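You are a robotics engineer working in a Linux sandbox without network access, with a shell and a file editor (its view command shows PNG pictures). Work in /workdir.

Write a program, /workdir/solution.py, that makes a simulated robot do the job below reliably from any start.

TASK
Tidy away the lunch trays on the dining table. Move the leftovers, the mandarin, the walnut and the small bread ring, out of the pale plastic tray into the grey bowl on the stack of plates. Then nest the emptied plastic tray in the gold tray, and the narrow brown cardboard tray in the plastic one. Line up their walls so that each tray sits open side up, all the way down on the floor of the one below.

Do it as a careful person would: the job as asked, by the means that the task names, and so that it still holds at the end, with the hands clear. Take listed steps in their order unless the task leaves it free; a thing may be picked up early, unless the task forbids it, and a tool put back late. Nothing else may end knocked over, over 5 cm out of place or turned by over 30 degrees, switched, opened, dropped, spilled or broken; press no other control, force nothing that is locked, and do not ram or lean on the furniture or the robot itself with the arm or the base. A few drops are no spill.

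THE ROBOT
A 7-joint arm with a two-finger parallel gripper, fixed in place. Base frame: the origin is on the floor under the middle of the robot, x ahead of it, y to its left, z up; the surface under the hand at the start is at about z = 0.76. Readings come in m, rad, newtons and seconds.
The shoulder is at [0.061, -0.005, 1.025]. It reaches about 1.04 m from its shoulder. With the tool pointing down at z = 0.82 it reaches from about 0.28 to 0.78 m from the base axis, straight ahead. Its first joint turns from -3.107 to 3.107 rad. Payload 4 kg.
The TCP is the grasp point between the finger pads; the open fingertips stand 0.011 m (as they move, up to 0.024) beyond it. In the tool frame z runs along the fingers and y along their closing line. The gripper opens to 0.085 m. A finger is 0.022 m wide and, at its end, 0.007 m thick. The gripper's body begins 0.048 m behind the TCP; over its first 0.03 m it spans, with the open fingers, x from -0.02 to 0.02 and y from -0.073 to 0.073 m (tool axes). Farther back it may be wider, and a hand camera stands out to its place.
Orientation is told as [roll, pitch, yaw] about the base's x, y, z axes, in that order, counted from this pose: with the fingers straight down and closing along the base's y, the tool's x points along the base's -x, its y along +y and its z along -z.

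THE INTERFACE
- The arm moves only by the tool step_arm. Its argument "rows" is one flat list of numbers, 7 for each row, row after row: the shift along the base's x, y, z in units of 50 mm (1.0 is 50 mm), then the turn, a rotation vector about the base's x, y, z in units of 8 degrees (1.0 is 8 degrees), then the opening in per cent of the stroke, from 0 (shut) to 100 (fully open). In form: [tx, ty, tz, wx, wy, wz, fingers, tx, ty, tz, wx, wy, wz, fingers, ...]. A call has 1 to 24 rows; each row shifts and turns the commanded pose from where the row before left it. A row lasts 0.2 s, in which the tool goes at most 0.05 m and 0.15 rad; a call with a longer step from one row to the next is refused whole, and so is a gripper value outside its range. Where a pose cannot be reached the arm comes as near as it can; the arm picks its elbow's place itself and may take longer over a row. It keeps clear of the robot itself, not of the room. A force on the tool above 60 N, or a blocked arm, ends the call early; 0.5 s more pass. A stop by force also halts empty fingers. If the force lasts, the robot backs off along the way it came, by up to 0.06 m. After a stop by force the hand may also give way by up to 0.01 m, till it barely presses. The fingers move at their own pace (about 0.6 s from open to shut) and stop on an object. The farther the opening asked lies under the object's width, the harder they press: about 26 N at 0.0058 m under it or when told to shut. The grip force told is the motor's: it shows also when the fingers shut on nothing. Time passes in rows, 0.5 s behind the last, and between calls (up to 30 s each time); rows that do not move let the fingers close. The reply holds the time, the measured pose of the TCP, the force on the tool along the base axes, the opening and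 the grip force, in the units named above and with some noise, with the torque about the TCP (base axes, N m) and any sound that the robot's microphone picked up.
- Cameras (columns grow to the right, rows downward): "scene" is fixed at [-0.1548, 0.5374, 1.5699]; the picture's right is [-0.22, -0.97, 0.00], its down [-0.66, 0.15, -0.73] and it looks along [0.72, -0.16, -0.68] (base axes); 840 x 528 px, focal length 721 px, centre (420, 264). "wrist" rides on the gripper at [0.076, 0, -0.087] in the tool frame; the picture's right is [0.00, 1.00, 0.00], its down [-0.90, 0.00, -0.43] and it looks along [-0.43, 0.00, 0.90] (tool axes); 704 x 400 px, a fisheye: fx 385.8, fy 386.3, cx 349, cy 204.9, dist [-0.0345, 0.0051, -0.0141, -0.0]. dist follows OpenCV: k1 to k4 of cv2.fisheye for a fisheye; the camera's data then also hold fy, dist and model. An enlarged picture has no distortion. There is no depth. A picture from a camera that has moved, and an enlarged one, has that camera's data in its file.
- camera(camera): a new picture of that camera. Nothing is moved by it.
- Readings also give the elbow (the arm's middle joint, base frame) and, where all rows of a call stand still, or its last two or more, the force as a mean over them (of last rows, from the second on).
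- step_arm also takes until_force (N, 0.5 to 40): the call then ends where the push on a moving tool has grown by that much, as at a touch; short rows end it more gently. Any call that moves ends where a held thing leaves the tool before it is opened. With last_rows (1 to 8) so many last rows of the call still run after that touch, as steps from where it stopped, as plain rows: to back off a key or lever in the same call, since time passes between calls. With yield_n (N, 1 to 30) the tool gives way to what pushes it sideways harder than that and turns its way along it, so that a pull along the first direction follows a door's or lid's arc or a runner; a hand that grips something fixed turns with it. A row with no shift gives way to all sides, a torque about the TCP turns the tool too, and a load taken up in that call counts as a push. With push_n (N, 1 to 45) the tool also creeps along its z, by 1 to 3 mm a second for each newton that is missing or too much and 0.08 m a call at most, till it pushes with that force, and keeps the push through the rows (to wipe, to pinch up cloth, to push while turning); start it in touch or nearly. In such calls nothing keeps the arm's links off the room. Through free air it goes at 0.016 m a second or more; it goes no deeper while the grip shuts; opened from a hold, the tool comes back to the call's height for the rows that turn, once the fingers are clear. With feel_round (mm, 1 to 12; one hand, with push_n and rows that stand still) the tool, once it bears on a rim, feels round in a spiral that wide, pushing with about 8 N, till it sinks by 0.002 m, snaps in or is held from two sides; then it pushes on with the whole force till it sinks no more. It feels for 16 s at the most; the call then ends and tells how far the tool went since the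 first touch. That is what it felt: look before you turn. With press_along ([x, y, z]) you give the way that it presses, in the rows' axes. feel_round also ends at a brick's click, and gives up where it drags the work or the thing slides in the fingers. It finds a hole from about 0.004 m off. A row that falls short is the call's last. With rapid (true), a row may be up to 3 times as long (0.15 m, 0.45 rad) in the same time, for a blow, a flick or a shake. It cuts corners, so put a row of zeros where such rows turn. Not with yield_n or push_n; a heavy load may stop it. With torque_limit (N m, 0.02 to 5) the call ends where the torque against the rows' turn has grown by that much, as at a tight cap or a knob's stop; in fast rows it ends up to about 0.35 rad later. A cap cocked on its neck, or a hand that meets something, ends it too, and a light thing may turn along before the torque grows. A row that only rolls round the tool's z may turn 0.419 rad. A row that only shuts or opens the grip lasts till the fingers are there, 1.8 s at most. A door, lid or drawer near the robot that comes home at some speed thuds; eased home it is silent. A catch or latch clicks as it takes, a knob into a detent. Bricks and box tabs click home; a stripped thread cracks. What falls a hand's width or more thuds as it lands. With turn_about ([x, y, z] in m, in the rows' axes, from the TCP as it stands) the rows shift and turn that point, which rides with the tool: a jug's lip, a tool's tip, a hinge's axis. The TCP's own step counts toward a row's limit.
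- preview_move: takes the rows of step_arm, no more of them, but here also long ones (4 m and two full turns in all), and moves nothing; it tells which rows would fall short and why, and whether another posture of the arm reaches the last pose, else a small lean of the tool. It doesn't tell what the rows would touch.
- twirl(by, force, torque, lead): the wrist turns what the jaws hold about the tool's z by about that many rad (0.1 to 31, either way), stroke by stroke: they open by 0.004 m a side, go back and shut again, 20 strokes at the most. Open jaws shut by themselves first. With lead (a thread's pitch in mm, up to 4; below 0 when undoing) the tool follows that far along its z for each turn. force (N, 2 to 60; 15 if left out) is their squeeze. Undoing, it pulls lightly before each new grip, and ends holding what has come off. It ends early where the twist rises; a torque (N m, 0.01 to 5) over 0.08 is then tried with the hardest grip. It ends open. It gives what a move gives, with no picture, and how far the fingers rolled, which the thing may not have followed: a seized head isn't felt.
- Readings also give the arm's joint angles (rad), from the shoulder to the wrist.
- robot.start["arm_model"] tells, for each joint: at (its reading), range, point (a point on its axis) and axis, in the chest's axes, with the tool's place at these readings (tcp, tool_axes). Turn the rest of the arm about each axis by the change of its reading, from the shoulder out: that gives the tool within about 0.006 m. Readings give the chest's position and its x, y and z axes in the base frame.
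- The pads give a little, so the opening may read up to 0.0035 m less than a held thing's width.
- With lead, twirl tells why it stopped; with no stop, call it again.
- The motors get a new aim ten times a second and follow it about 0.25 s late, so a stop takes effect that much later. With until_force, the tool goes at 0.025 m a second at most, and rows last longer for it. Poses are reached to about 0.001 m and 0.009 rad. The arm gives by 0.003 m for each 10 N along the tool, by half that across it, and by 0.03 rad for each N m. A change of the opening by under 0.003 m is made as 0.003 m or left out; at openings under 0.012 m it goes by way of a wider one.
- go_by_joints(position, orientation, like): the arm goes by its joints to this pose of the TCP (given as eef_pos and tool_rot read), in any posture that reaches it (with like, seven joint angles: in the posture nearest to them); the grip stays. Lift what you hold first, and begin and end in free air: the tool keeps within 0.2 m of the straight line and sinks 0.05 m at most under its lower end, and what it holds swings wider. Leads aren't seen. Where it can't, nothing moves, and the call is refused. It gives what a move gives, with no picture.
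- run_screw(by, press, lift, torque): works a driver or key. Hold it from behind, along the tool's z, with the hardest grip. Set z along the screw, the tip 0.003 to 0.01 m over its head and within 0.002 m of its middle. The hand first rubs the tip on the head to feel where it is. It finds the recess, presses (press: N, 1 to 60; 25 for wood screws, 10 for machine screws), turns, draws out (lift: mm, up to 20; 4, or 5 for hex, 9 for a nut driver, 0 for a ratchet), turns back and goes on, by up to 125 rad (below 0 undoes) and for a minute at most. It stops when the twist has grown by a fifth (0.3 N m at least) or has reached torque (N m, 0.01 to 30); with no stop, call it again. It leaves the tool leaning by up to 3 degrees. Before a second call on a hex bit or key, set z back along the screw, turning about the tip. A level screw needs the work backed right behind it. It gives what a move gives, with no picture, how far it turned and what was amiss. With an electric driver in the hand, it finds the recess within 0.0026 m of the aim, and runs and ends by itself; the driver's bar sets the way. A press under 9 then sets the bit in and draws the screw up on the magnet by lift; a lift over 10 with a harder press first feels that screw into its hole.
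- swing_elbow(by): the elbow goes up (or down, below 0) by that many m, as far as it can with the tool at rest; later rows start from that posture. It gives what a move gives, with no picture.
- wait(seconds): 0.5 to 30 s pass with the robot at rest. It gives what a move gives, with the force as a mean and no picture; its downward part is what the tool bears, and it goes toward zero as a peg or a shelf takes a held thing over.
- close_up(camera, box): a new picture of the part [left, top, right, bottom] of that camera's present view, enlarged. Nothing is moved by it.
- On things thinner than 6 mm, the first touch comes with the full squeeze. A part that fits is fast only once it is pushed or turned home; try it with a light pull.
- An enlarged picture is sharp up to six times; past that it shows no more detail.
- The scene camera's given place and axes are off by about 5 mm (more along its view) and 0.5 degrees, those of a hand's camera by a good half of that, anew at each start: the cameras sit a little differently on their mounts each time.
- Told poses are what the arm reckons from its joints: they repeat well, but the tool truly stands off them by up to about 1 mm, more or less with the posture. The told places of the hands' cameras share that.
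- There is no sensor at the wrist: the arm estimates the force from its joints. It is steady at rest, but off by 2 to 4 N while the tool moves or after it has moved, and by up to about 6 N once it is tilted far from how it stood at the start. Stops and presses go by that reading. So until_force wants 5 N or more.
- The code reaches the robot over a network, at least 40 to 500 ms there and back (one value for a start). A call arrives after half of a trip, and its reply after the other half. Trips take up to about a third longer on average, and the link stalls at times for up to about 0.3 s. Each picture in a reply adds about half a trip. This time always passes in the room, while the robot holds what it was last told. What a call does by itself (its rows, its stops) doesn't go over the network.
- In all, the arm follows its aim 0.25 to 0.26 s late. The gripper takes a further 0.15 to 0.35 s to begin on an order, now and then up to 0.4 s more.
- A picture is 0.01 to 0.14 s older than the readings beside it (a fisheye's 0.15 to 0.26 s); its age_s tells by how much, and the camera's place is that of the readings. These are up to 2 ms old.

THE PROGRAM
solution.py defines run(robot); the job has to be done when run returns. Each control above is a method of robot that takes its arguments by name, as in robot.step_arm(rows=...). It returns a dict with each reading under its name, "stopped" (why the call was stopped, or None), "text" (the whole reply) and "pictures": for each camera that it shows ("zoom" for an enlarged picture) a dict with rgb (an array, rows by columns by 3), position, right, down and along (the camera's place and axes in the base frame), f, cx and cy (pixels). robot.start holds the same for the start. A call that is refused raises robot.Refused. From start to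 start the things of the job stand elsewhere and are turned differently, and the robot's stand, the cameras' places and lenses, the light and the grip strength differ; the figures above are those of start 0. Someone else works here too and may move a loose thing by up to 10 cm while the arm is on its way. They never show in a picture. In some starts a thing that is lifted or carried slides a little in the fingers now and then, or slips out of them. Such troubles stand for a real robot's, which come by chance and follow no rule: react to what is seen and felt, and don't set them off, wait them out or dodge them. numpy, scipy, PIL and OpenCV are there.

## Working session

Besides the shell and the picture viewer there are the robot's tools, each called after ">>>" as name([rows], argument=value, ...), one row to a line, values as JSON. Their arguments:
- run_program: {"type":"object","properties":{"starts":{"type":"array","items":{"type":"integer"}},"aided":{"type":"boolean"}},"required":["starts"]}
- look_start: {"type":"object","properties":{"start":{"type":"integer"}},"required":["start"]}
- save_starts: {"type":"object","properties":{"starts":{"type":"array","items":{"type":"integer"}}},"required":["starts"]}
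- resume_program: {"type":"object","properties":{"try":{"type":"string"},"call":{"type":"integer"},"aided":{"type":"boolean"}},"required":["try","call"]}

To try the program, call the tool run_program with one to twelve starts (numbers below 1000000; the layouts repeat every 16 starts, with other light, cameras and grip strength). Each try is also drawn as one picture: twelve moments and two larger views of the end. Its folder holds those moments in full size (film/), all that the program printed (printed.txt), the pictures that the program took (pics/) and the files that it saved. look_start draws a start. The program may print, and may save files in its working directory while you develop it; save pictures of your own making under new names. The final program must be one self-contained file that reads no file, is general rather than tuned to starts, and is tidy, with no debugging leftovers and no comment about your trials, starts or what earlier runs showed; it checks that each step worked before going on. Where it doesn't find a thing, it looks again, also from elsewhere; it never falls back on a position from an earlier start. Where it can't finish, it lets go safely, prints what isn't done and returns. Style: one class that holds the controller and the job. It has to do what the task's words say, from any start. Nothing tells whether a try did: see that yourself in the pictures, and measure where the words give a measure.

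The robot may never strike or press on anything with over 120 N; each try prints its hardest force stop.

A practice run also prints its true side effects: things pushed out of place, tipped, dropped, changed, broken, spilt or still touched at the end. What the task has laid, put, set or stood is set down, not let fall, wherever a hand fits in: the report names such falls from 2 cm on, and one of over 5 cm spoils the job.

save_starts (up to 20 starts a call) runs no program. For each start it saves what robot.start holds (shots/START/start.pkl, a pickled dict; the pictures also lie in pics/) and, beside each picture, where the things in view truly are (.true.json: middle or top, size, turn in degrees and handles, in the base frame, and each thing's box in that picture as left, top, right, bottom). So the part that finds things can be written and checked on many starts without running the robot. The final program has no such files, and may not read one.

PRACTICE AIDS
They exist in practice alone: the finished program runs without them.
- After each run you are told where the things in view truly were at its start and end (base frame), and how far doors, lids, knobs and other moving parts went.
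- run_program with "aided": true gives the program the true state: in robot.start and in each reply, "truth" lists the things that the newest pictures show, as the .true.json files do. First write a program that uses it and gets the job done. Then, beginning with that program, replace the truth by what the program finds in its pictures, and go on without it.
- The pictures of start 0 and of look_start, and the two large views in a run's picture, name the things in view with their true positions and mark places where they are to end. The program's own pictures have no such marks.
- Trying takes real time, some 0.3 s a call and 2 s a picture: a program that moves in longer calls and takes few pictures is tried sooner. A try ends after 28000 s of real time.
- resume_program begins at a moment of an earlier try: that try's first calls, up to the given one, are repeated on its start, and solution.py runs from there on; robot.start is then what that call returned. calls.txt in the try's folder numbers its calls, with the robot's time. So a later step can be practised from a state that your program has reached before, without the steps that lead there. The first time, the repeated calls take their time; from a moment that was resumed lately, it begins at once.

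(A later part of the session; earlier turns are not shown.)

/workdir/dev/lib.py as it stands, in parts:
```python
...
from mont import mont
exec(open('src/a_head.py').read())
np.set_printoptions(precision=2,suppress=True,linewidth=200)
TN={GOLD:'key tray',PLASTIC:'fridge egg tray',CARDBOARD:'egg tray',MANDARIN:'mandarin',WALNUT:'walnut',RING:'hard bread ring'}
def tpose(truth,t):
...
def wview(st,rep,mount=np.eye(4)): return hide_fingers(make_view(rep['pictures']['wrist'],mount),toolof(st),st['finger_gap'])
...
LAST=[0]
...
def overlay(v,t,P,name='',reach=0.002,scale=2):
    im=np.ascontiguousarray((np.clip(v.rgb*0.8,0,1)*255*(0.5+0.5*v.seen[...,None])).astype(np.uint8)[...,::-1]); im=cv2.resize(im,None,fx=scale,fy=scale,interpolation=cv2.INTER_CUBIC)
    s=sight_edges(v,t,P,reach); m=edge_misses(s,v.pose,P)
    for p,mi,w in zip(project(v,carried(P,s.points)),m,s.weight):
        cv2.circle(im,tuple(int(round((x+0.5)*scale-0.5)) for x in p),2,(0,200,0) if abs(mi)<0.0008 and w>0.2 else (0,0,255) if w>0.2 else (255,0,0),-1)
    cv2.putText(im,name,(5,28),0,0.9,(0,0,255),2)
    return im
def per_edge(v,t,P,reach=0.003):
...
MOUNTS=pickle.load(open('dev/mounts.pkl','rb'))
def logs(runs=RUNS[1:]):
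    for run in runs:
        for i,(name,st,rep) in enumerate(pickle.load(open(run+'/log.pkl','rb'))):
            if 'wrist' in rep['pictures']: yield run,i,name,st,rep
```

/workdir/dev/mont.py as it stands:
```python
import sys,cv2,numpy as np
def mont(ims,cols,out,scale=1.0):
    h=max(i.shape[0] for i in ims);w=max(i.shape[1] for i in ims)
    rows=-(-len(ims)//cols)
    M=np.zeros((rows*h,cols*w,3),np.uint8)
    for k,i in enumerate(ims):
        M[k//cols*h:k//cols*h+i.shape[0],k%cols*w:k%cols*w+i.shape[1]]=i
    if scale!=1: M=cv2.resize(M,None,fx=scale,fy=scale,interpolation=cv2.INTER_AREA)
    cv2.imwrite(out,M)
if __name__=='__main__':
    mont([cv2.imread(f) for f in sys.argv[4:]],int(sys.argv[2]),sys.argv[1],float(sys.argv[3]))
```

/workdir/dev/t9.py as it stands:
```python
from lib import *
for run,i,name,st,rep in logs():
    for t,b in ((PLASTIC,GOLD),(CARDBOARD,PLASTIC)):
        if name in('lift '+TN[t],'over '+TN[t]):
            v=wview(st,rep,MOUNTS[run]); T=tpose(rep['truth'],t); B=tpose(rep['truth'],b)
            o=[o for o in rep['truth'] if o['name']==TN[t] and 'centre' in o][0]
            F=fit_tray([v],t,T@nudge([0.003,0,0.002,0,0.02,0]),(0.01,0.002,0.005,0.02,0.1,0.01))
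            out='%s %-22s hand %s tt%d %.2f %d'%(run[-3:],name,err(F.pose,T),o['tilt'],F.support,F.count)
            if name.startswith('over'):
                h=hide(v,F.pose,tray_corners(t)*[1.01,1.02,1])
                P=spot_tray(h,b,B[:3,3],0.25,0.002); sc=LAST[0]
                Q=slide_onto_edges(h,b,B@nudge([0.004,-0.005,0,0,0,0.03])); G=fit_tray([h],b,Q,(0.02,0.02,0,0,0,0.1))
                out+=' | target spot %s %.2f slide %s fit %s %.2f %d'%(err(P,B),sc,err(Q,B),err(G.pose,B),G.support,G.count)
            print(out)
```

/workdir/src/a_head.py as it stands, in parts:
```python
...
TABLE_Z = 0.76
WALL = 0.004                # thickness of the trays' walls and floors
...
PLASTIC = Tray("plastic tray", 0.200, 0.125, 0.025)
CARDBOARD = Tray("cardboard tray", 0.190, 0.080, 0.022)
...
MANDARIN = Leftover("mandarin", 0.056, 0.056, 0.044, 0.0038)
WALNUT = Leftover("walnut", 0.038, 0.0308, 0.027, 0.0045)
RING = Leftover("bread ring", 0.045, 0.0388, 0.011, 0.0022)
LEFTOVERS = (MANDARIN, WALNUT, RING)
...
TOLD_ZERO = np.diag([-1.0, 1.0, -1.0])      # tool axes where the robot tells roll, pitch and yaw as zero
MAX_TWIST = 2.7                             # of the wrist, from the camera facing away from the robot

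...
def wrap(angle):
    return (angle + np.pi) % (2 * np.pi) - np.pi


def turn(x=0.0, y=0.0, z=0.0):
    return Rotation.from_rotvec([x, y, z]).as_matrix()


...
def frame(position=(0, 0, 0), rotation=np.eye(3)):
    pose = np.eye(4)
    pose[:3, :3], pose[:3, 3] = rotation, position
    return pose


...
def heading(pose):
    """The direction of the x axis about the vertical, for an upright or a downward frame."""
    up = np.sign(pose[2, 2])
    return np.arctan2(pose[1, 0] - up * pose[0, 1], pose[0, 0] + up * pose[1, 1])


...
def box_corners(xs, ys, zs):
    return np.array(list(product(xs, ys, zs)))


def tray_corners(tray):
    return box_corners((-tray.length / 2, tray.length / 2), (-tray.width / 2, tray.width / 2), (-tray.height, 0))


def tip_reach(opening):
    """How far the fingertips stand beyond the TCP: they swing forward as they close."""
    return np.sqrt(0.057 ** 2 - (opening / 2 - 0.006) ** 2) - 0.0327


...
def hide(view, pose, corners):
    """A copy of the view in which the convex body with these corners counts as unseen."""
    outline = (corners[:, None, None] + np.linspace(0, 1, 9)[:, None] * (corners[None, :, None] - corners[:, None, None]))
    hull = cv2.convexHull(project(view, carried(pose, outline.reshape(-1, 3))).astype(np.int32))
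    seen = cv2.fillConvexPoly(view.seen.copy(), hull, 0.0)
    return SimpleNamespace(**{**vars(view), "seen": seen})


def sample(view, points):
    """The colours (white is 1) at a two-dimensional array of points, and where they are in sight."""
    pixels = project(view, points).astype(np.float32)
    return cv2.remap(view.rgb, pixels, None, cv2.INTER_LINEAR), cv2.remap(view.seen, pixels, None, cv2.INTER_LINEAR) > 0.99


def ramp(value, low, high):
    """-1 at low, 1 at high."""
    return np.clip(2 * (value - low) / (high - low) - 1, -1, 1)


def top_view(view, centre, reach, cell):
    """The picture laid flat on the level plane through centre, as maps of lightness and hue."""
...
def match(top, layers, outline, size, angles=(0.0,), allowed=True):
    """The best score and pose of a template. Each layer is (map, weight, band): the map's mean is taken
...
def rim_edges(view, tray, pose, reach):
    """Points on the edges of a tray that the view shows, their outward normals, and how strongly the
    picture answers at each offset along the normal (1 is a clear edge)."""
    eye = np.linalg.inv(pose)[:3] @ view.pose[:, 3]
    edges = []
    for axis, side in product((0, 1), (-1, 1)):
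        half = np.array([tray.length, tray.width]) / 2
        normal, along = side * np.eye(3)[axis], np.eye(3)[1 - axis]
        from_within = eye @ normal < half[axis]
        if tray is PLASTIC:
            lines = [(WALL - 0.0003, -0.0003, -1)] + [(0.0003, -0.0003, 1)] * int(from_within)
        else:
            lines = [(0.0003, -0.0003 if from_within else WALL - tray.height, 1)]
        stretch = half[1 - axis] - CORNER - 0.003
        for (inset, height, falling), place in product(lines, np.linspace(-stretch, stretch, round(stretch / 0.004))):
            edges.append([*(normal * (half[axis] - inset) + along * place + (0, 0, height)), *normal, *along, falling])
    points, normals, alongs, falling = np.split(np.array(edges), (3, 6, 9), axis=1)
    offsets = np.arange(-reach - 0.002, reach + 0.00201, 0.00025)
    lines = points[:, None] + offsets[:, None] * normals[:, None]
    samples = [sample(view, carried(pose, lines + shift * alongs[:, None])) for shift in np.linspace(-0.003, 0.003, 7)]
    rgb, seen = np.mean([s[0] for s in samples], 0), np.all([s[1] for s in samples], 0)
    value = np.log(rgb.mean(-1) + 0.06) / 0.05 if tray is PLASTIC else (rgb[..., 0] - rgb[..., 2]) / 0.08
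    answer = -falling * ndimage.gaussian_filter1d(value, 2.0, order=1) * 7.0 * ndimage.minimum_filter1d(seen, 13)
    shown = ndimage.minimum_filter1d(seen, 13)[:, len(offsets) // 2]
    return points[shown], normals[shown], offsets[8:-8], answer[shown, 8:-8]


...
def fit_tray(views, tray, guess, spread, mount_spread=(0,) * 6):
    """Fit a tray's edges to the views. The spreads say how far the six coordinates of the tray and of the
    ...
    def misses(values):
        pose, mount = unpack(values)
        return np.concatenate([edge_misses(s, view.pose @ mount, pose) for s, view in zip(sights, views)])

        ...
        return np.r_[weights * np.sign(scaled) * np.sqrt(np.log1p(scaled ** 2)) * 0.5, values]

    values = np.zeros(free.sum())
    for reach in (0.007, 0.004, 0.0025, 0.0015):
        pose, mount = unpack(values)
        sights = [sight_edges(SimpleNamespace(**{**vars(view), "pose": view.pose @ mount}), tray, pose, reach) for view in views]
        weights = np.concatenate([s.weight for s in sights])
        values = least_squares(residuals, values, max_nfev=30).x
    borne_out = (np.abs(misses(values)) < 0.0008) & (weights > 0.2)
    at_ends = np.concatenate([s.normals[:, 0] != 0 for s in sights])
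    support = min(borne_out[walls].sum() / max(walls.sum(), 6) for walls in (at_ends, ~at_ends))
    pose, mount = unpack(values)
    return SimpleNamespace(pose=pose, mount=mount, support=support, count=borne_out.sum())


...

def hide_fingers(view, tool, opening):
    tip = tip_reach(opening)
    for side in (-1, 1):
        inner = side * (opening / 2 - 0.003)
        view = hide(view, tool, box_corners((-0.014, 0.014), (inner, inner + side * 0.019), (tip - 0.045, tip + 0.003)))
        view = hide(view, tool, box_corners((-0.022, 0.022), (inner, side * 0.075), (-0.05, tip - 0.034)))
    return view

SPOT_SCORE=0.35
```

View /workdir/dev/m.png

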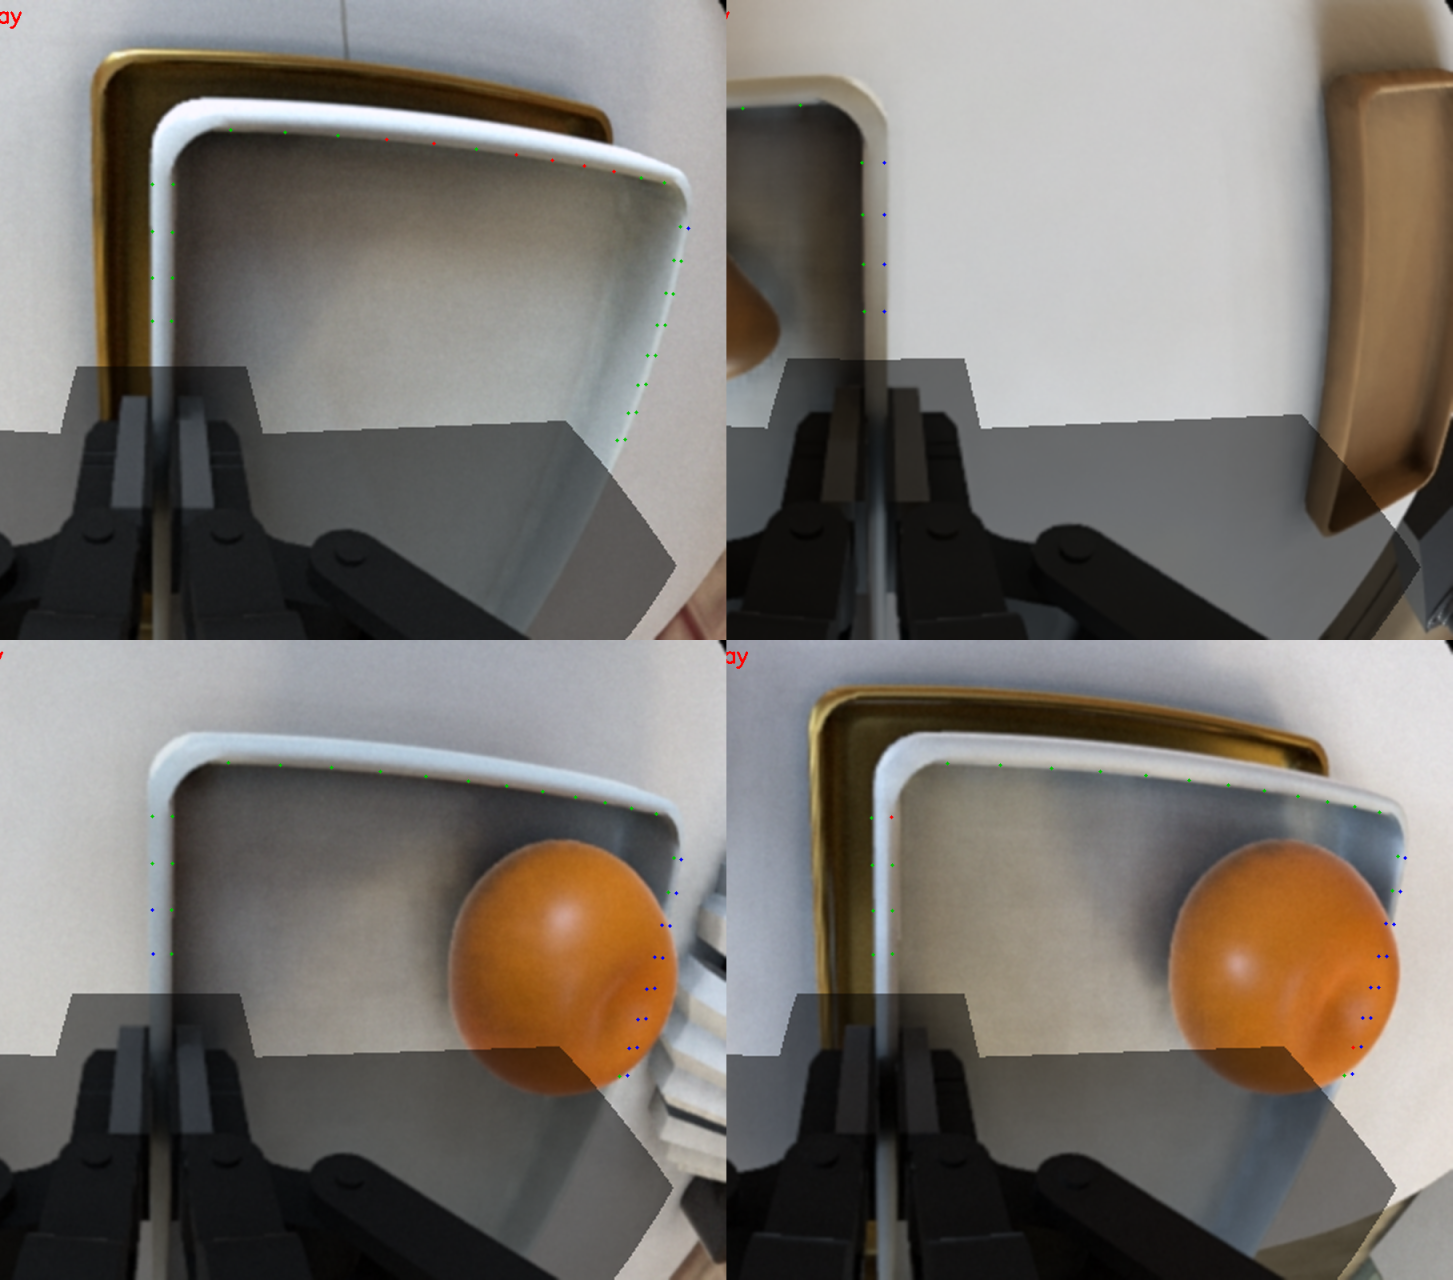

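```bash
cd /workdir; python3 - <<'E'
s=open('src/a_head.py').read()
s=s.replace("\nSPOT_SCORE=0.35\n","").replace("\nSPOT_SCORE=0.35","")
s=s.replace("MAX_TWIST = 2.7 ","SPOT_SCORE = 0.35                           # the least score of a template that counts as a sighting\nMAX_TWIST = 2.7 ")
s=s.replace("value = np.log(rgb.mean(-1) + 0.06) / 0.05 if tray is PLASTIC else (rgb[..., 0] - rgb[..., 2]) / 0.08",
"value = np.log(np.maximum(rgb[..., 2], 0.3)) / 0.05 if tray is PLASTIC else (rgb[..., 0] - rgb[..., 2]) / 0.08")
s=s.replace("round(stretch / 0.004))","round(stretch / 0.0025))").replace("np.linspace(-0.003, 0.003, 7)]","np.linspace(-0.002, 0.002, 5)]")
s=s.replace("(np.abs(misses(values)) < 0.0008)","(np.abs(misses(values)) < 0.0013)").replace("max(walls.sum(), 6)","max(walls.sum(), 9)")
i=s.index("def hide_fingers")
s=s[:i]+'''def hide_fingers(view, tool, opening):
    pad, tip = opening / 2, tip_reach(opening)
    for side in (-1, 1):
        finger = box_corners((-0.014, 0.014), (pad - 0.003, pad + 0.015), (tip + 0.002, tip - 0.06))
        links = np.r_[box_corners((-0.018, 0.018), (pad, pad + 0.032), (tip - 0.046,)),
                      box_corners((-0.018, 0.018), (0, 0.07), (-0.07,))]
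        for corners in (finger, links):
            view = hide(view, tool, corners * (1, side, 1))
    return view


def leftover_colour(top, item):
    """How well each place has the leftover's colour, from -1 to 1."""
    tests = {MANDARIN: [(top.warm, 0.6, 0.9), (top.red, 0.34, 0.46)],
             WALNUT: [(top.warm, 0.20, 0.45), (top.red, 0.10, 0.20), (top.red, 0.52, 0.40), (top.yellow, 0.28, 0.16)],
             RING: [(top.warm, 0.30, 0.60), (top.red, 0.52, 0.40), (top.yellow, 0.06, 0.18), (top.yellow, 0.60, 0.45)]}
    return np.min([ramp(*test) for test in tests[item]], axis=0)


def spot_leftover(view, item, centre, reach):
    """The pose of a leftover that lies at about the height of centre, or None."""
    radius = (item.length + item.width) / 4
    top = top_view(view, centre, reach + radius + 0.012, 0.001 if reach < 0.2 else 0.002)
    colour = leftover_colour(top, item)
    layers = [(colour, 1.0, (-0.008 if item is RING else -radius, -0.003)), (np.maximum(colour, 0), -1.0, (0.005, 0.012))]
    if item is RING:
        layers.append((np.maximum(colour, 0), -1.0, (-radius, 0.005 - radius)))
    score, pose = match(top, layers, lambda x, y: np.hypot(x, y) - radius, radius + 0.012,
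                        allowed=np.linalg.norm(top.points - centre, axis=-1) <= reach)
    return outline_leftover(view, item, pose[:3, 3]) if score > SPOT_SCORE else None


def outline_leftover(view, item, centre):
    """The pose of an ellipse fitted to the leftover's outline, allowing for a slanted view."""
    angles = np.linspace(-np.pi, np.pi, 72, endpoint=False)
    spokes = np.c_[np.cos(angles), np.sin(angles), np.zeros_like(angles)]
    radii = np.arange(0.3 * item.width, 0.5 * item.length + 0.012, 0.00025)
    for _ in range(3):
        rgb, seen = sample(view, centre + radii[:, None] * spokes[:, None])
        fall = -ndimage.gaussian_filter1d(np.log((rgb[..., 0] + 0.06) / (rgb[..., 2] + 0.06)), 3.0, order=1)
        fall *= ndimage.minimum_filter1d(seen, 17)
        sight = centre - view.pose[:3, 3]
        bulge = item.height / 2 * (spokes @ sight) / sight[2]
        found = np.sqrt(np.maximum(radii[fall.argmax(1)] ** 2 - bulge ** 2, 0))
        weights = np.clip(fall.max(1) / np.median(fall.max(1)), 0, 1) ** 2
        terms = np.c_[np.ones_like(angles), spokes[:, :2], np.cos(2 * angles), np.sin(2 * angles)]
        shape = least_squares(lambda c: weights * (terms @ c - found), [item.width / 2, 0, 0, 0, 0], loss="cauchy", f_scale=0.0015).x
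        centre = centre + (shape[1], shape[2], 0)
    return frame(centre, turn(z=np.arctan2(shape[4], shape[3]) / 2))
'''
open('src/a_head.py','w').write(s)
E
python3 dev/t3.py > /tmp/t3.txt; grep -o "sup [0-9.]*" /tmp/t3.txt | sort | head -12 | tr '\n' ' '; python3 dev/t9.py | cut -c1-200 | grep over; cat > dev/t11.py <<'E'
from lib import *
import collections
R=collections.defaultdict(list)
for run,i,name,st,rep in logs():
    if name=='plastic' or name.split()[0] in('hover','after','pre','bowl','high','cal','look'):
        v=wview(st,rep,MOUNTS[run])
        for t in LEFTOVERS:
            T=tpose(rep['truth'],t)
            near=T is not None and np.linalg.norm(T[:2,3]-st['eef_pos'][:2])<0.11
            if near:
                P=spot_leftover(v,t,T[:3,3]+[0.02,0.01,0],0.12)
                key=name.split()[0]+('*' if name.endswith(TN[t]) else '')
                R[t.name,key].append([LAST[0],*((P[:2,3]-T[:2,3])*1e3),np.degrees(wrap(2*(heading(P)-heading(T)))/2)] if P is not None else [LAST[0],np.nan,np.nan,np.nan])
            else:
                c=np.array([*st['eef_pos'][:2],TABLE_Z+0.004+t.height/2]); P=spot_leftover(v,t,c,0.19)
                if P is not None and (T is None or np.linalg.norm(T[:2,3]-P[:2,3])>0.03): print('false',run[-3:],i,name,t.name,'%.2f'%LAST[0],P[:3,3])
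for k,a in sorted(R.items()):
    a=np.array(a); print(k,len(a),'score',a[:,0].min().round(2),'missed',np.isnan(a[:,1]).sum(),'err max %.1f'%np.nanmax(np.hypot(a[:,1],a[:,2])),'yaw',a[:,3].round(0) if k[1].endswith('*') or k[1]=='plastic' else '')
E
python3 dev/t11.py 2>&1 | grep -v Warn
```

```text
sup 0.41 sup 0.44 sup 0.50 sup 0.58 sup 0.59 sup 0.60 sup 0.62 sup 0.65 sup 0.67 sup 0.71 sup 0.75 sup 0.75 rt5 over fridge egg tray   hand ( -1.2   1.3  -0.6 |  0.3 t0.7) tt1 0.88 71 | target spot None 0.30 slide ( -0.9  -0.6   0.0 | -0.8 t0.0) fit ( -0.2  -0.6   0.0 | -0.4 t0.0) 1.00 39
rt5 over egg tray          hand ( -0.2  -0.4   0.2 | -0.0 t0.2) tt0 1.00 34 | target spot None 0.34 slide ( -0.3  -1.4   0.0 | -0.8 t0.0) fit ( -0.9   0.7   0.0 | -0.3 t0.0) 1.00 44
rt6 over fridge egg tray   hand (  0.5   0.4  -0.1 | -0.3 t1.9) tt3 0.84 71 | target spot None 0.33 slide (  1.3   0.7   0.0 |  0.2 t0.0) fit (  0.6   0.1   0.0 | -0.3 t0.0) 1.00 39
rt6 over egg tray          hand (  0.6   0.2   0.8 |  0.1 t0.7) tt0 1.00 35 | target spot None 0.33 slide (  2.1   8.0   0.0 | -0.3 t0.0) fit (  5.2  10.6   0.0 |  0.8 t0.0) 0.50 48
rt8 over fridge egg tray   hand ( -0.9   0.1   0.4 |  0.1 t0.3) tt1 0.69 59 | target spot None 0.32 slide ( -0.2  -1.1   0.0 |  0.2 t0.0) fit ( -0.4  -0.8   0.0 |  0.2 t0.0) 1.00 39
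rt8 over egg tray          hand ( -0.7  -0.2   1.3 | -0.1 t0.7) tt0 0.96 34 | target spot None 0.33 slide (  0.3  -2.0   0.0 | -0.8 t0.0) fit (  0.6  -2.2   0.0 | -0.8 t0.0) 0.94 43
t12 over fridge egg tray   hand (  1.3  -0.6  -1.4 | -0.3 t0.6) tt1 0.85 73 | target spot None 0.29 slide (  1.3  -0.6   0.0 | -0.3 t0.0) fit (  1.1  -0.2   0.0 | -0.4 t0.0) 1.00 39
t12 over egg tray          hand (  1.6   0.5   0.7 |  0.1 t0.8) tt0 1.00 36 | target spot None 0.34 slide (  0.9   0.7   0.0 | -0.8 t0.0) fit (  1.1   0.2   0.0 | -0.6 t0.0) 0.11 22
t14 over fridge egg tray   hand ( -0.4   0.8  -0.1 |  0.0 t0.4) tt1 0.69 60 | target spot None 0.27 slide (  0.6   1.0   0.0 |  0.2 t0.0) fit (  0.4   0.9   0.0 |  0.1 t0.0) 1.00 39
t14 over egg tray          hand ( -0.1   0.3   1.0 |  0.0 t0.7) tt0 1.00 34 | target spot None 0.30 slide (  7.6  -3.0   0.0 |  1.7 t0.0) fit (  0.2   0.5   0.0 |  0.1 t0.0) 0.68 35
rt1 over fridge egg tray   hand (  0.6  -1.6  -1.7 | -0.2 t0.4) tt2 0.56 53 | target spot None 0.34 slide (  0.9  -0.2   0.0 |  0.7 t0.0) fit (  0.5  -0.5   0.0 |  0.2 t0.0) 1.00 39
rt1 over egg tray          hand (  4.4   8.2   2.1 | -0.3 t0.7) tt2 0.73 30 | target spot None 0.34 slide (  1.7   8.2   0.0 | -0.8 t0.0) fit (  2.5   7.8   0.0 | -0.8 t0.0) 0.00 22
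false rt5 1 cal walnut 0.51 [0.28 0.32 0.78]
false rt5 2 cal walnut 0.51 [0.28 0.33 0.78]
false rt5 3 cal walnut 0.49 [0.29 0.32 0.78]
Traceback (most recent call last):
  File "/workdir/dev/t11.py", line 11, in <module>
    P=spot_leftover(v,t,T[:3,3]+[0.02,0.01,0],0.12)
  File "<string>", line 354, in spot_leftover
  File "<string>", line 371, in outline_leftover
ValueError: Residuals are not finite in the initial point.
```

```bash
cd /workdir; cat > dev/t10.py <<'E'
from lib import *
ims=[]
for run,i,name,st,rep in logs():
    t=CARDBOARD
    if run[-2:] in('t6','12','14','t5') and name=='over egg tray':
        v=wview(st,rep,MOUNTS[run]); T=tpose(rep['truth'],t); B=tpose(rep['truth'],PLASTIC)
        F=fit_tray([v],t,T,(0.01,0.002,0.005,0.02,0.1,0.01)); h=hide(v,F.pose,tray_corners(t)*[1.01,1.02,1])
        ims.append(overlay(h,PLASTIC,B,run+name)[:,200:1200]); print(run,name)
        for e in per_edge(h,PLASTIC,B): print('   ',e[0],e[1],e[2],'%.2f %.2f slope %.2f'%e[3:])
mont(ims,2,'dev/m.png',0.7)
E
python3 dev/t10.py
```

```text
runs/006_start5 over egg tray
    [-1.  -0.   3.7 -0.3] 20 20 1.00 0.48 slope -0.05
    [-0.  -1.   0.3 -0.3] 12 12 0.00 0.11 slope 0.18
    [-0.  -1.   3.7 -0.3] 12 12 -0.13 0.21 slope 0.15
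runs/006_start6 over egg tray
    [-1.  -0.   3.7 -0.3] 2 2 0.88 0.63 slope -0.05
    [ 0.   1.   0.3 -0.3] 14 14 -0.00 0.15 slope 0.19
    [ 0.   1.   3.7 -0.3] 12 12 -0.63 1.00 slope 0.17
runs/006_start12 over egg tray
    [-1.  -0.   3.7 -0.3] 1 1 1.50 0.00 slope -0.06
    [-0.  -1.   0.3 -0.3] 12 12 -1.12 0.19 slope 0.20
    [-0.  -1.   3.7 -0.3] 12 12 -0.12 0.53 slope 0.18
runs/006_start14 over egg tray
    [-1.  -0.   0.3 -0.3] 20 20 0.00 0.74 slope 0.01
    [-1.  -0.   3.7 -0.3] 19 9 0.00 0.12 slope -0.01
    [ 0.   1.   0.3 -0.3] 13 13 -0.50 0.59 slope 0.18
    [ 0.   1.   3.7 -0.3] 12 6 -1.63 0.76 slope 0.15
```

View /workdir/dev/m.png

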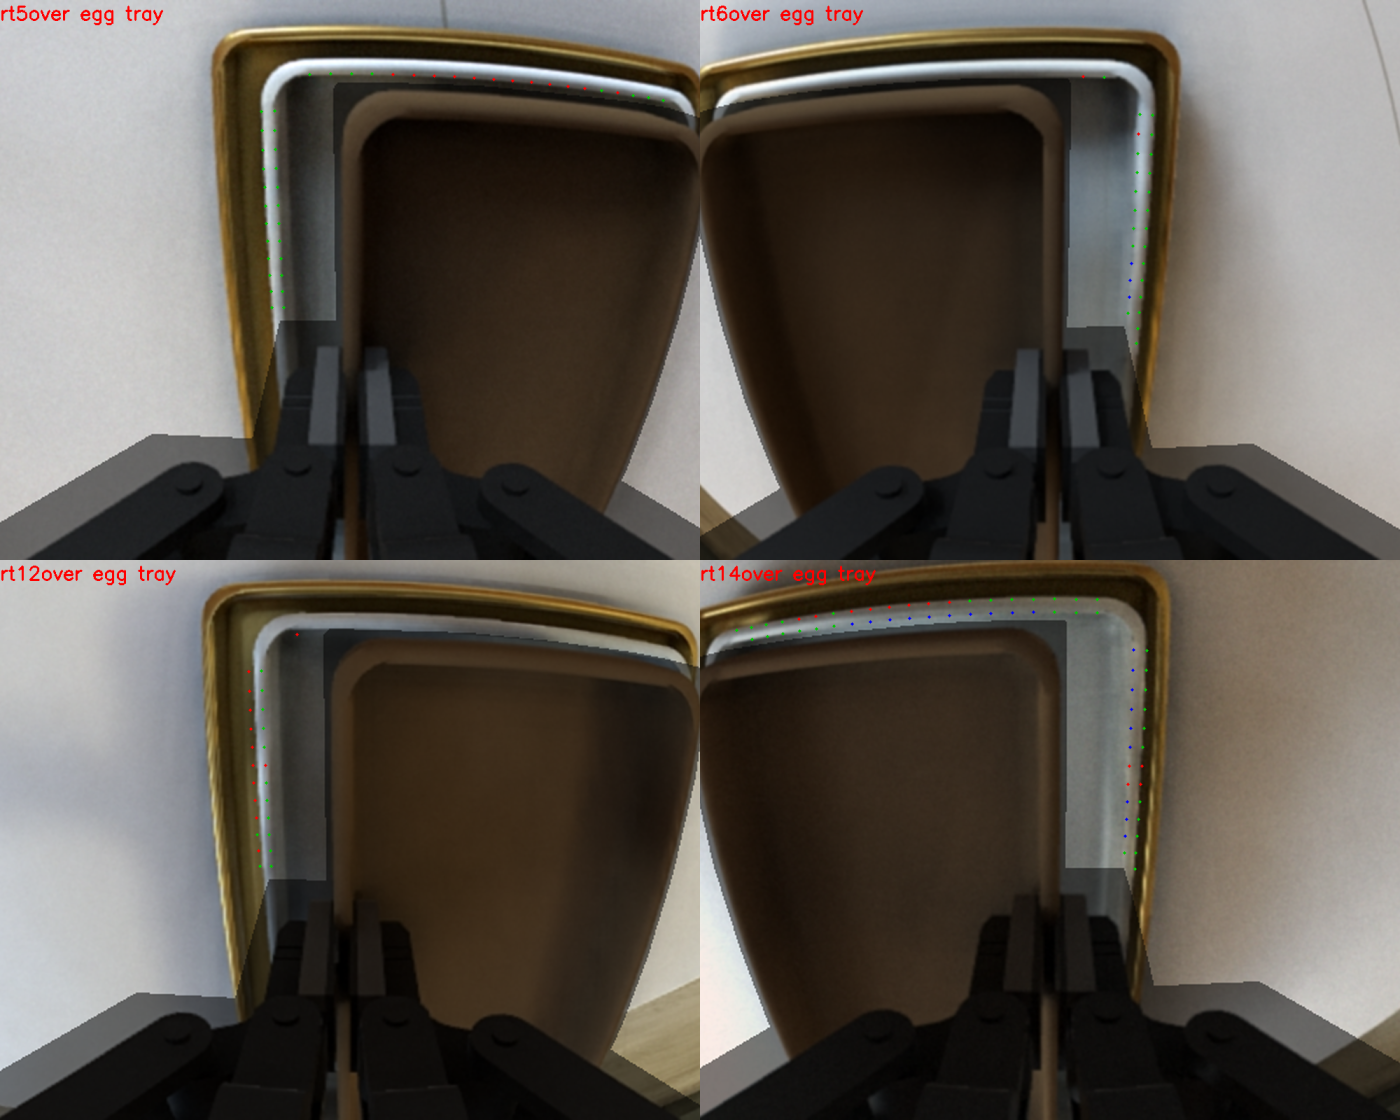

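```bash
cd /workdir; python3 - <<'E'
s=open('src/a_head.py').read()
old=s[s.index("        from_within = eye"):s.index("        stretch = half")]
s=s.replace(old,"""        lines = [(0.0003, -0.0003 if eye @ normal < half[axis] else WALL - tray.height, 1)]
        if tray is PLASTIC:
            lines.append((WALL - 0.0003, -0.0003, -1))
""")
s=s.replace("np.clip(fall.max(1) / np.median(fall.max(1)), 0, 1) ** 2","np.clip(fall.max(1) / max(np.median(fall.max(1)), 0.01), 0, 1) ** 2")
open('src/a_head.py','w').write(s)
E
python3 dev/t3.py > /tmp/t3.txt; grep -E "plastic|fridge" /tmp/t3.txt | sed 's/spot.*fit//' | paste - - ; python3 dev/t9.py | cut -c1-200 | grep "over egg" ;  python3 dev/t11.py 2>&1 | grep -v Warn | cut -c1-170
```

```text
    plastic                 ( -0.5   0.2   0.0 | -0.2 t0.0) sup 0.96 215	    look fridge egg tray    ( -0.6   0.0   0.0 | -0.0 t0.0) sup 0.87 185
    pre fridge egg tray     ( -0.1  -0.2   0.0 | -0.2 t0.0) sup 0.95 163	    done fridge egg tray    ( -1.4   0.0   0.0 | -0.2 t0.0) sup 0.75 196
    look fridge egg tray    ( -1.7  -0.1   0.0 | -0.2 t0.0) sup 0.75 197	    plastic                 (  0.6   0.7   0.0 | -0.1 t0.0) sup 0.41 167
    look fridge egg tray    (  0.2   0.6   0.0 | -0.1 t0.0) sup 0.84 181	    pre fridge egg tray     (  0.6   0.1   0.0 | -0.2 t0.0) sup 0.95 164
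    done fridge egg tray    ( -0.3  -0.5   0.0 |  0.1 t0.0) sup 0.75 187	    look fridge egg tray    ( -0.1  -0.0   0.0 |  0.1 t0.0) sup 0.75 184
    plastic                 ( -1.2   1.6   0.0 | -0.1 t0.0) sup 0.71 197	    look fridge egg tray    (  0.6  -0.7   0.0 | -0.3 t0.0) sup 0.89 184
    pre fridge egg tray     (  0.0  -0.2   0.0 | -0.3 t0.0) sup 0.74 145	    done fridge egg tray    (  0.8  -0.4   0.0 | -0.4 t0.0) sup 0.75 183
    look fridge egg tray    (  0.9   0.7   0.0 | -0.3 t0.0) sup 0.61 163	    plastic                 ( -0.4   0.2   0.0 |  0.0 t0.0) sup 0.68 186
    look fridge egg tray    ( -0.0  -0.3   0.0 | -0.2 t0.0) sup 0.76 174	    pre fridge egg tray     (  0.3   0.3   0.0 | -0.2 t0.0) sup 0.61 117
    done fridge egg tray    (  0.1   0.4   0.0 | -0.2 t0.0) sup 0.79 186	    look fridge egg tray    ( -0.6   0.2   0.0 |  0.0 t0.0) sup 0.97 214
    plastic                 ( -0.3   0.9   0.0 | -0.0 t0.0) sup 0.94 208	    look fridge egg tray    ( -0.2   1.1   0.0 | -0.0 t0.0) sup 0.91 183
    pre fridge egg tray     ( -0.3   0.1   0.0 | -0.3 t0.0) sup 0.95 159	    done fridge egg tray    (  0.5   0.9   0.0 |  0.0 t0.0) sup 0.89 205
    look fridge egg tray    (  0.9   0.7   0.0 |  0.0 t0.0) sup 0.87 202	    plastic                 ( -0.4  -0.4   0.0 |  0.0 t0.0) sup 0.93 212
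    look fridge egg tray    ( -0.7  -0.5   0.0 | -0.2 t0.0) sup 0.94 184	    pre fridge egg tray     (  0.5   0.3   0.0 | -0.2 t0.0) sup 0.85 144
    done fridge egg tray    ( -0.2  -0.3   0.0 | -0.2 t0.0) sup 0.96 215	    look fridge egg tray    ( -0.4  -0.1   0.0 | -0.4 t0.0) sup 0.96 215
rt5 over egg tray          hand ( -0.2  -0.4   0.2 | -0.0 t0.2) tt0 1.00 34 | target spot None 0.34 slide ( -0.2   0.0   0.0 |  0.2 t0.0) fit ( -0.2   0.2   0.0 | -0.1 t0.0) 1.00 64
rt6 over egg tray          hand (  0.6   0.2   0.8 |  0.1 t0.7) tt0 1.00 35 | target spot None 0.33 slide ( -0.6   1.5   0.0 | -0.3 t0.0) fit (  0.1   0.5   0.0 |  0.1 t0.0) 1.00 48
rt8 over egg tray          hand ( -0.7  -0.2   1.3 | -0.1 t0.7) tt0 0.96 34 | target spot None 0.33 slide (  0.3  -2.0   0.0 | -0.8 t0.0) fit (  0.7  -2.3   0.0 | -0.9 t0.0) 0.97 63
t12 over egg tray          hand (  1.6   0.5   0.7 |  0.1 t0.8) tt0 1.00 36 | target spot None 0.34 slide (  0.9   0.7   0.0 | -0.8 t0.0) fit (  1.5   0.2   0.0 | -0.4 t0.0) 0.88 42
t14 over egg tray          hand ( -0.1   0.3   1.0 |  0.0 t0.7) tt0 1.00 34 | target spot None 0.30 slide ( -0.7   0.4   0.0 |  1.7 t0.0) fit (  0.2   0.6   0.0 |  0.1 t0.0) 0.68 35
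rt1 over egg tray          hand (  4.4   8.2   2.1 | -0.3 t0.7) tt2 0.73 30 | target spot None 0.34 slide (  1.7   8.2   0.0 | -0.8 t0.0) fit (  2.5   7.8   0.0 | -0.8 t0.0) 0.00 22
false rt5 1 cal walnut 0.51 [0.28 0.33 0.78]
false rt5 2 cal walnut 0.51 [0.29 0.33 0.78]
false rt5 3 cal walnut 0.49 [0.29 0.33 0.78]
false rt5 15 after mandarin walnut 0.80 [0.3  0.69 0.78]
false rt5 28 hover hard bread ring walnut 0.37 [0.41 0.52 0.78]
false rt5 29 pre hard bread ring walnut 0.40 [0.41 0.52 0.78]
false rt5 41 pre fridge egg tray walnut 0.57 [0.31 0.32 0.78]
false rt5 54 look egg tray walnut 0.53 [0.28 0.33 0.78]
false rt5 55 pre egg tray walnut 0.68 [0.34 0.25 0.78]
false rt6 1 cal walnut 0.54 [ 0.34 -0.02  0.78]
false rt6 2 cal walnut 0.55 [ 0.34 -0.02  0.78]
false rt6 3 cal walnut 0.56 [ 0.32 -0.02  0.78]
false rt6 15 after mandarin walnut 0.88 [0.65 0.22 0.78]
false rt6 28 hover hard bread ring walnut 0.43 [0.66 0.03 0.78]
false rt6 54 look egg tray walnut 0.55 [ 0.34 -0.02  0.78]
false rt6 55 pre egg tray walnut 0.62 [ 0.27 -0.08  0.78]
false rt8 0 high walnut 0.53 [0.35 0.23 0.78]
false rt8 1 cal walnut 0.55 [0.35 0.23 0.78]
false rt8 2 cal walnut 0.52 [0.36 0.23 0.78]
false rt8 3 cal walnut 0.56 [0.35 0.23 0.78]
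false rt8 15 after mandarin walnut 0.71 [0.33 0.73 0.78]
false rt8 26 after walnut walnut 0.63 [0.33 0.74 0.78]
false rt8 37 after hard bread ring walnut 0.73 [0.3  0.72 0.78]
false rt8 54 look egg tray walnut 0.54 [0.34 0.23 0.78]
false rt8 55 pre egg tray walnut 0.71 [ 0.11 -0.14  0.78]
false t12 0 high walnut 0.62 [0.29 0.41 0.78]
false t12 1 cal walnut 0.55 [0.26 0.39 0.78]
false t12 2 cal walnut 0.55 [0.27 0.39 0.78]
false t12 3 cal walnut 0.54 [0.28 0.41 0.78]
false t12 26 after walnut walnut 0.62 [0.29 0.77 0.78]
false t12 39 look key tray walnut 0.49 [0.38 0.3  0.78]
false t12 54 look egg tray walnut 0.53 [0.25 0.39 0.78]
false t12 55 pre egg tray walnut 0.74 [0.35 0.36 0.78]
false t14 1 cal walnut 0.55 [ 0.34 -0.1   0.78]
false t14 3 cal walnut 0.55 [ 0.46 -0.15  0.78]
false t14 3 cal bread ring 0.35 [ 0.38 -0.27  0.77]
false t14 15 after mandarin walnut 0.57 [0.65 0.27 0.78]
false t14 28 hover hard bread ring walnut 0.69 [ 0.48 -0.14  0.78]
false t14 29 pre hard bread ring walnut 0.78 [ 0.51 -0.12  0.78]
false t14 39 look key tray walnut 0.53 [ 0.45 -0.19  0.78]
false t14 40 look fridge egg tray walnut 0.71 [ 0.48 -0.15  0.78]
false t14 41 pre fridge egg tray walnut 0.65 [ 0.45 -0.13  0.78]
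false t14 53 look fridge egg tray walnut 0.46 [ 0.47 -0.19  0.78]
false t14 54 look egg tray walnut 0.54 [ 0.34 -0.09  0.78]
false t14 55 pre egg tray walnut 0.66 [ 0.4  -0.11  0.78]
false rt1 1 cal walnut 0.57 [0.35 0.14 0.78]
false rt1 2 cal walnut 0.56 [0.48 0.21 0.78]
false rt1 3 cal walnut 0.55 [0.35 0.14 0.78]
false rt1 28 hover hard bread ring walnut 0.57 [0.47 0.22 0.78]
false rt1 39 look key tray walnut 0.41 [0.49 0.18 0.78]
false rt1 40 look fridge egg tray walnut 0.74 [0.5  0.21 0.78]
false rt1 41 pre fridge egg tray walnut 0.73 [0.47 0.22 0.78]
false rt1 53 look fridge egg tray walnut 0.42 [0.49 0.18 0.78]
false rt1 54 look egg tray walnut 0.56 [0.48 0.21 0.78]
false rt1 55 pre egg tray walnut 0.57 [ 0.55 -0.2   0.78]
('bread ring', 'after*') 6 score 0.77 missed 0 err max 1.0 yaw [3. 2. 1. 5. 5. 0.]
('bread ring', 'high') 1 score 0.98 missed 0 err max 1.0 yaw 
('bread ring', 'hover') 12 score 0.94 missed 0 err max 1.9 yaw 
('bread ring', 'hover*') 6 score 0.92 missed 0 err max 1.5 yaw [ 13.   4.   2.  -5.   8. -10.]
('bread ring', 'plastic') 6 score 0.97 missed 0 err max 1.0 yaw [-59. -85. -47. -78.  78. -83.]
('bread ring', 'pre') 12 score 0.81 missed 0 err max 2.2 yaw 
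('bread ring', 'pre*') 6 score 0.86 missed 0 err max 2.0 yaw [16. 14.  8. -2.  5.  1.]
('mandarin', 'after') 10 score 0.86 missed 0 err max 3.1 yaw 
('mandarin', 'after*') 5 score 0.87 missed 0 err max 4.0 yaw [ -1.  20. -12. -23.   1.]
('mandarin', 'hover') 1 score 0.93 missed 0 err max 1.0 yaw 
('mandarin', 'hover*') 6 score 0.92 missed 0 err max 4.3 yaw [76. 83. 90. 79. 80. 75.]
('mandarin', 'look') 2 score 0.94 missed 0 err max 0.8 yaw 
('mandarin', 'plastic') 6 score 0.82 missed 0 err max 4.5 yaw [-72. -70. -69. -71. -24. -78.]
('mandarin', 'pre') 2 score 0.76 missed 0 err max 5.1 yaw 
('mandarin', 'pre*') 6 score 0.93 missed 0 err max 6.5 yaw [89. 72. 74. 55. 71. 64.]
('walnut', 'after') 4 score 0.69 missed 0 err max 50.4 yaw 
('walnut', 'after*') 4 score 0.69 missed 0 err max 5.1 yaw [-16.  -7. -15. -23.]
('walnut', 'hover') 7 score 0.3 missed 2 err max 477.3 yaw 
('walnut', 'hover*') 6 score 0.77 missed 0 err max 4.5 yaw [-12. -11.  -9. -28. -11. -23.]
('walnut', 'look') 4 score 0.76 missed 0 err max 3.1 yaw 
('walnut', 'plastic') 6 score 0.79 missed 0 err max 4.5 yaw [-17. -12. -14. -27. -11. -18.]
('walnut', 'pre') 4 score 0.0 missed 2 err max 41.7 yaw 
('walnut', 'pre*') 6 score 0.78 missed 0 err max 3.6 yaw [ -9.  -5.  -9. -29.  -6. -24.]
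```

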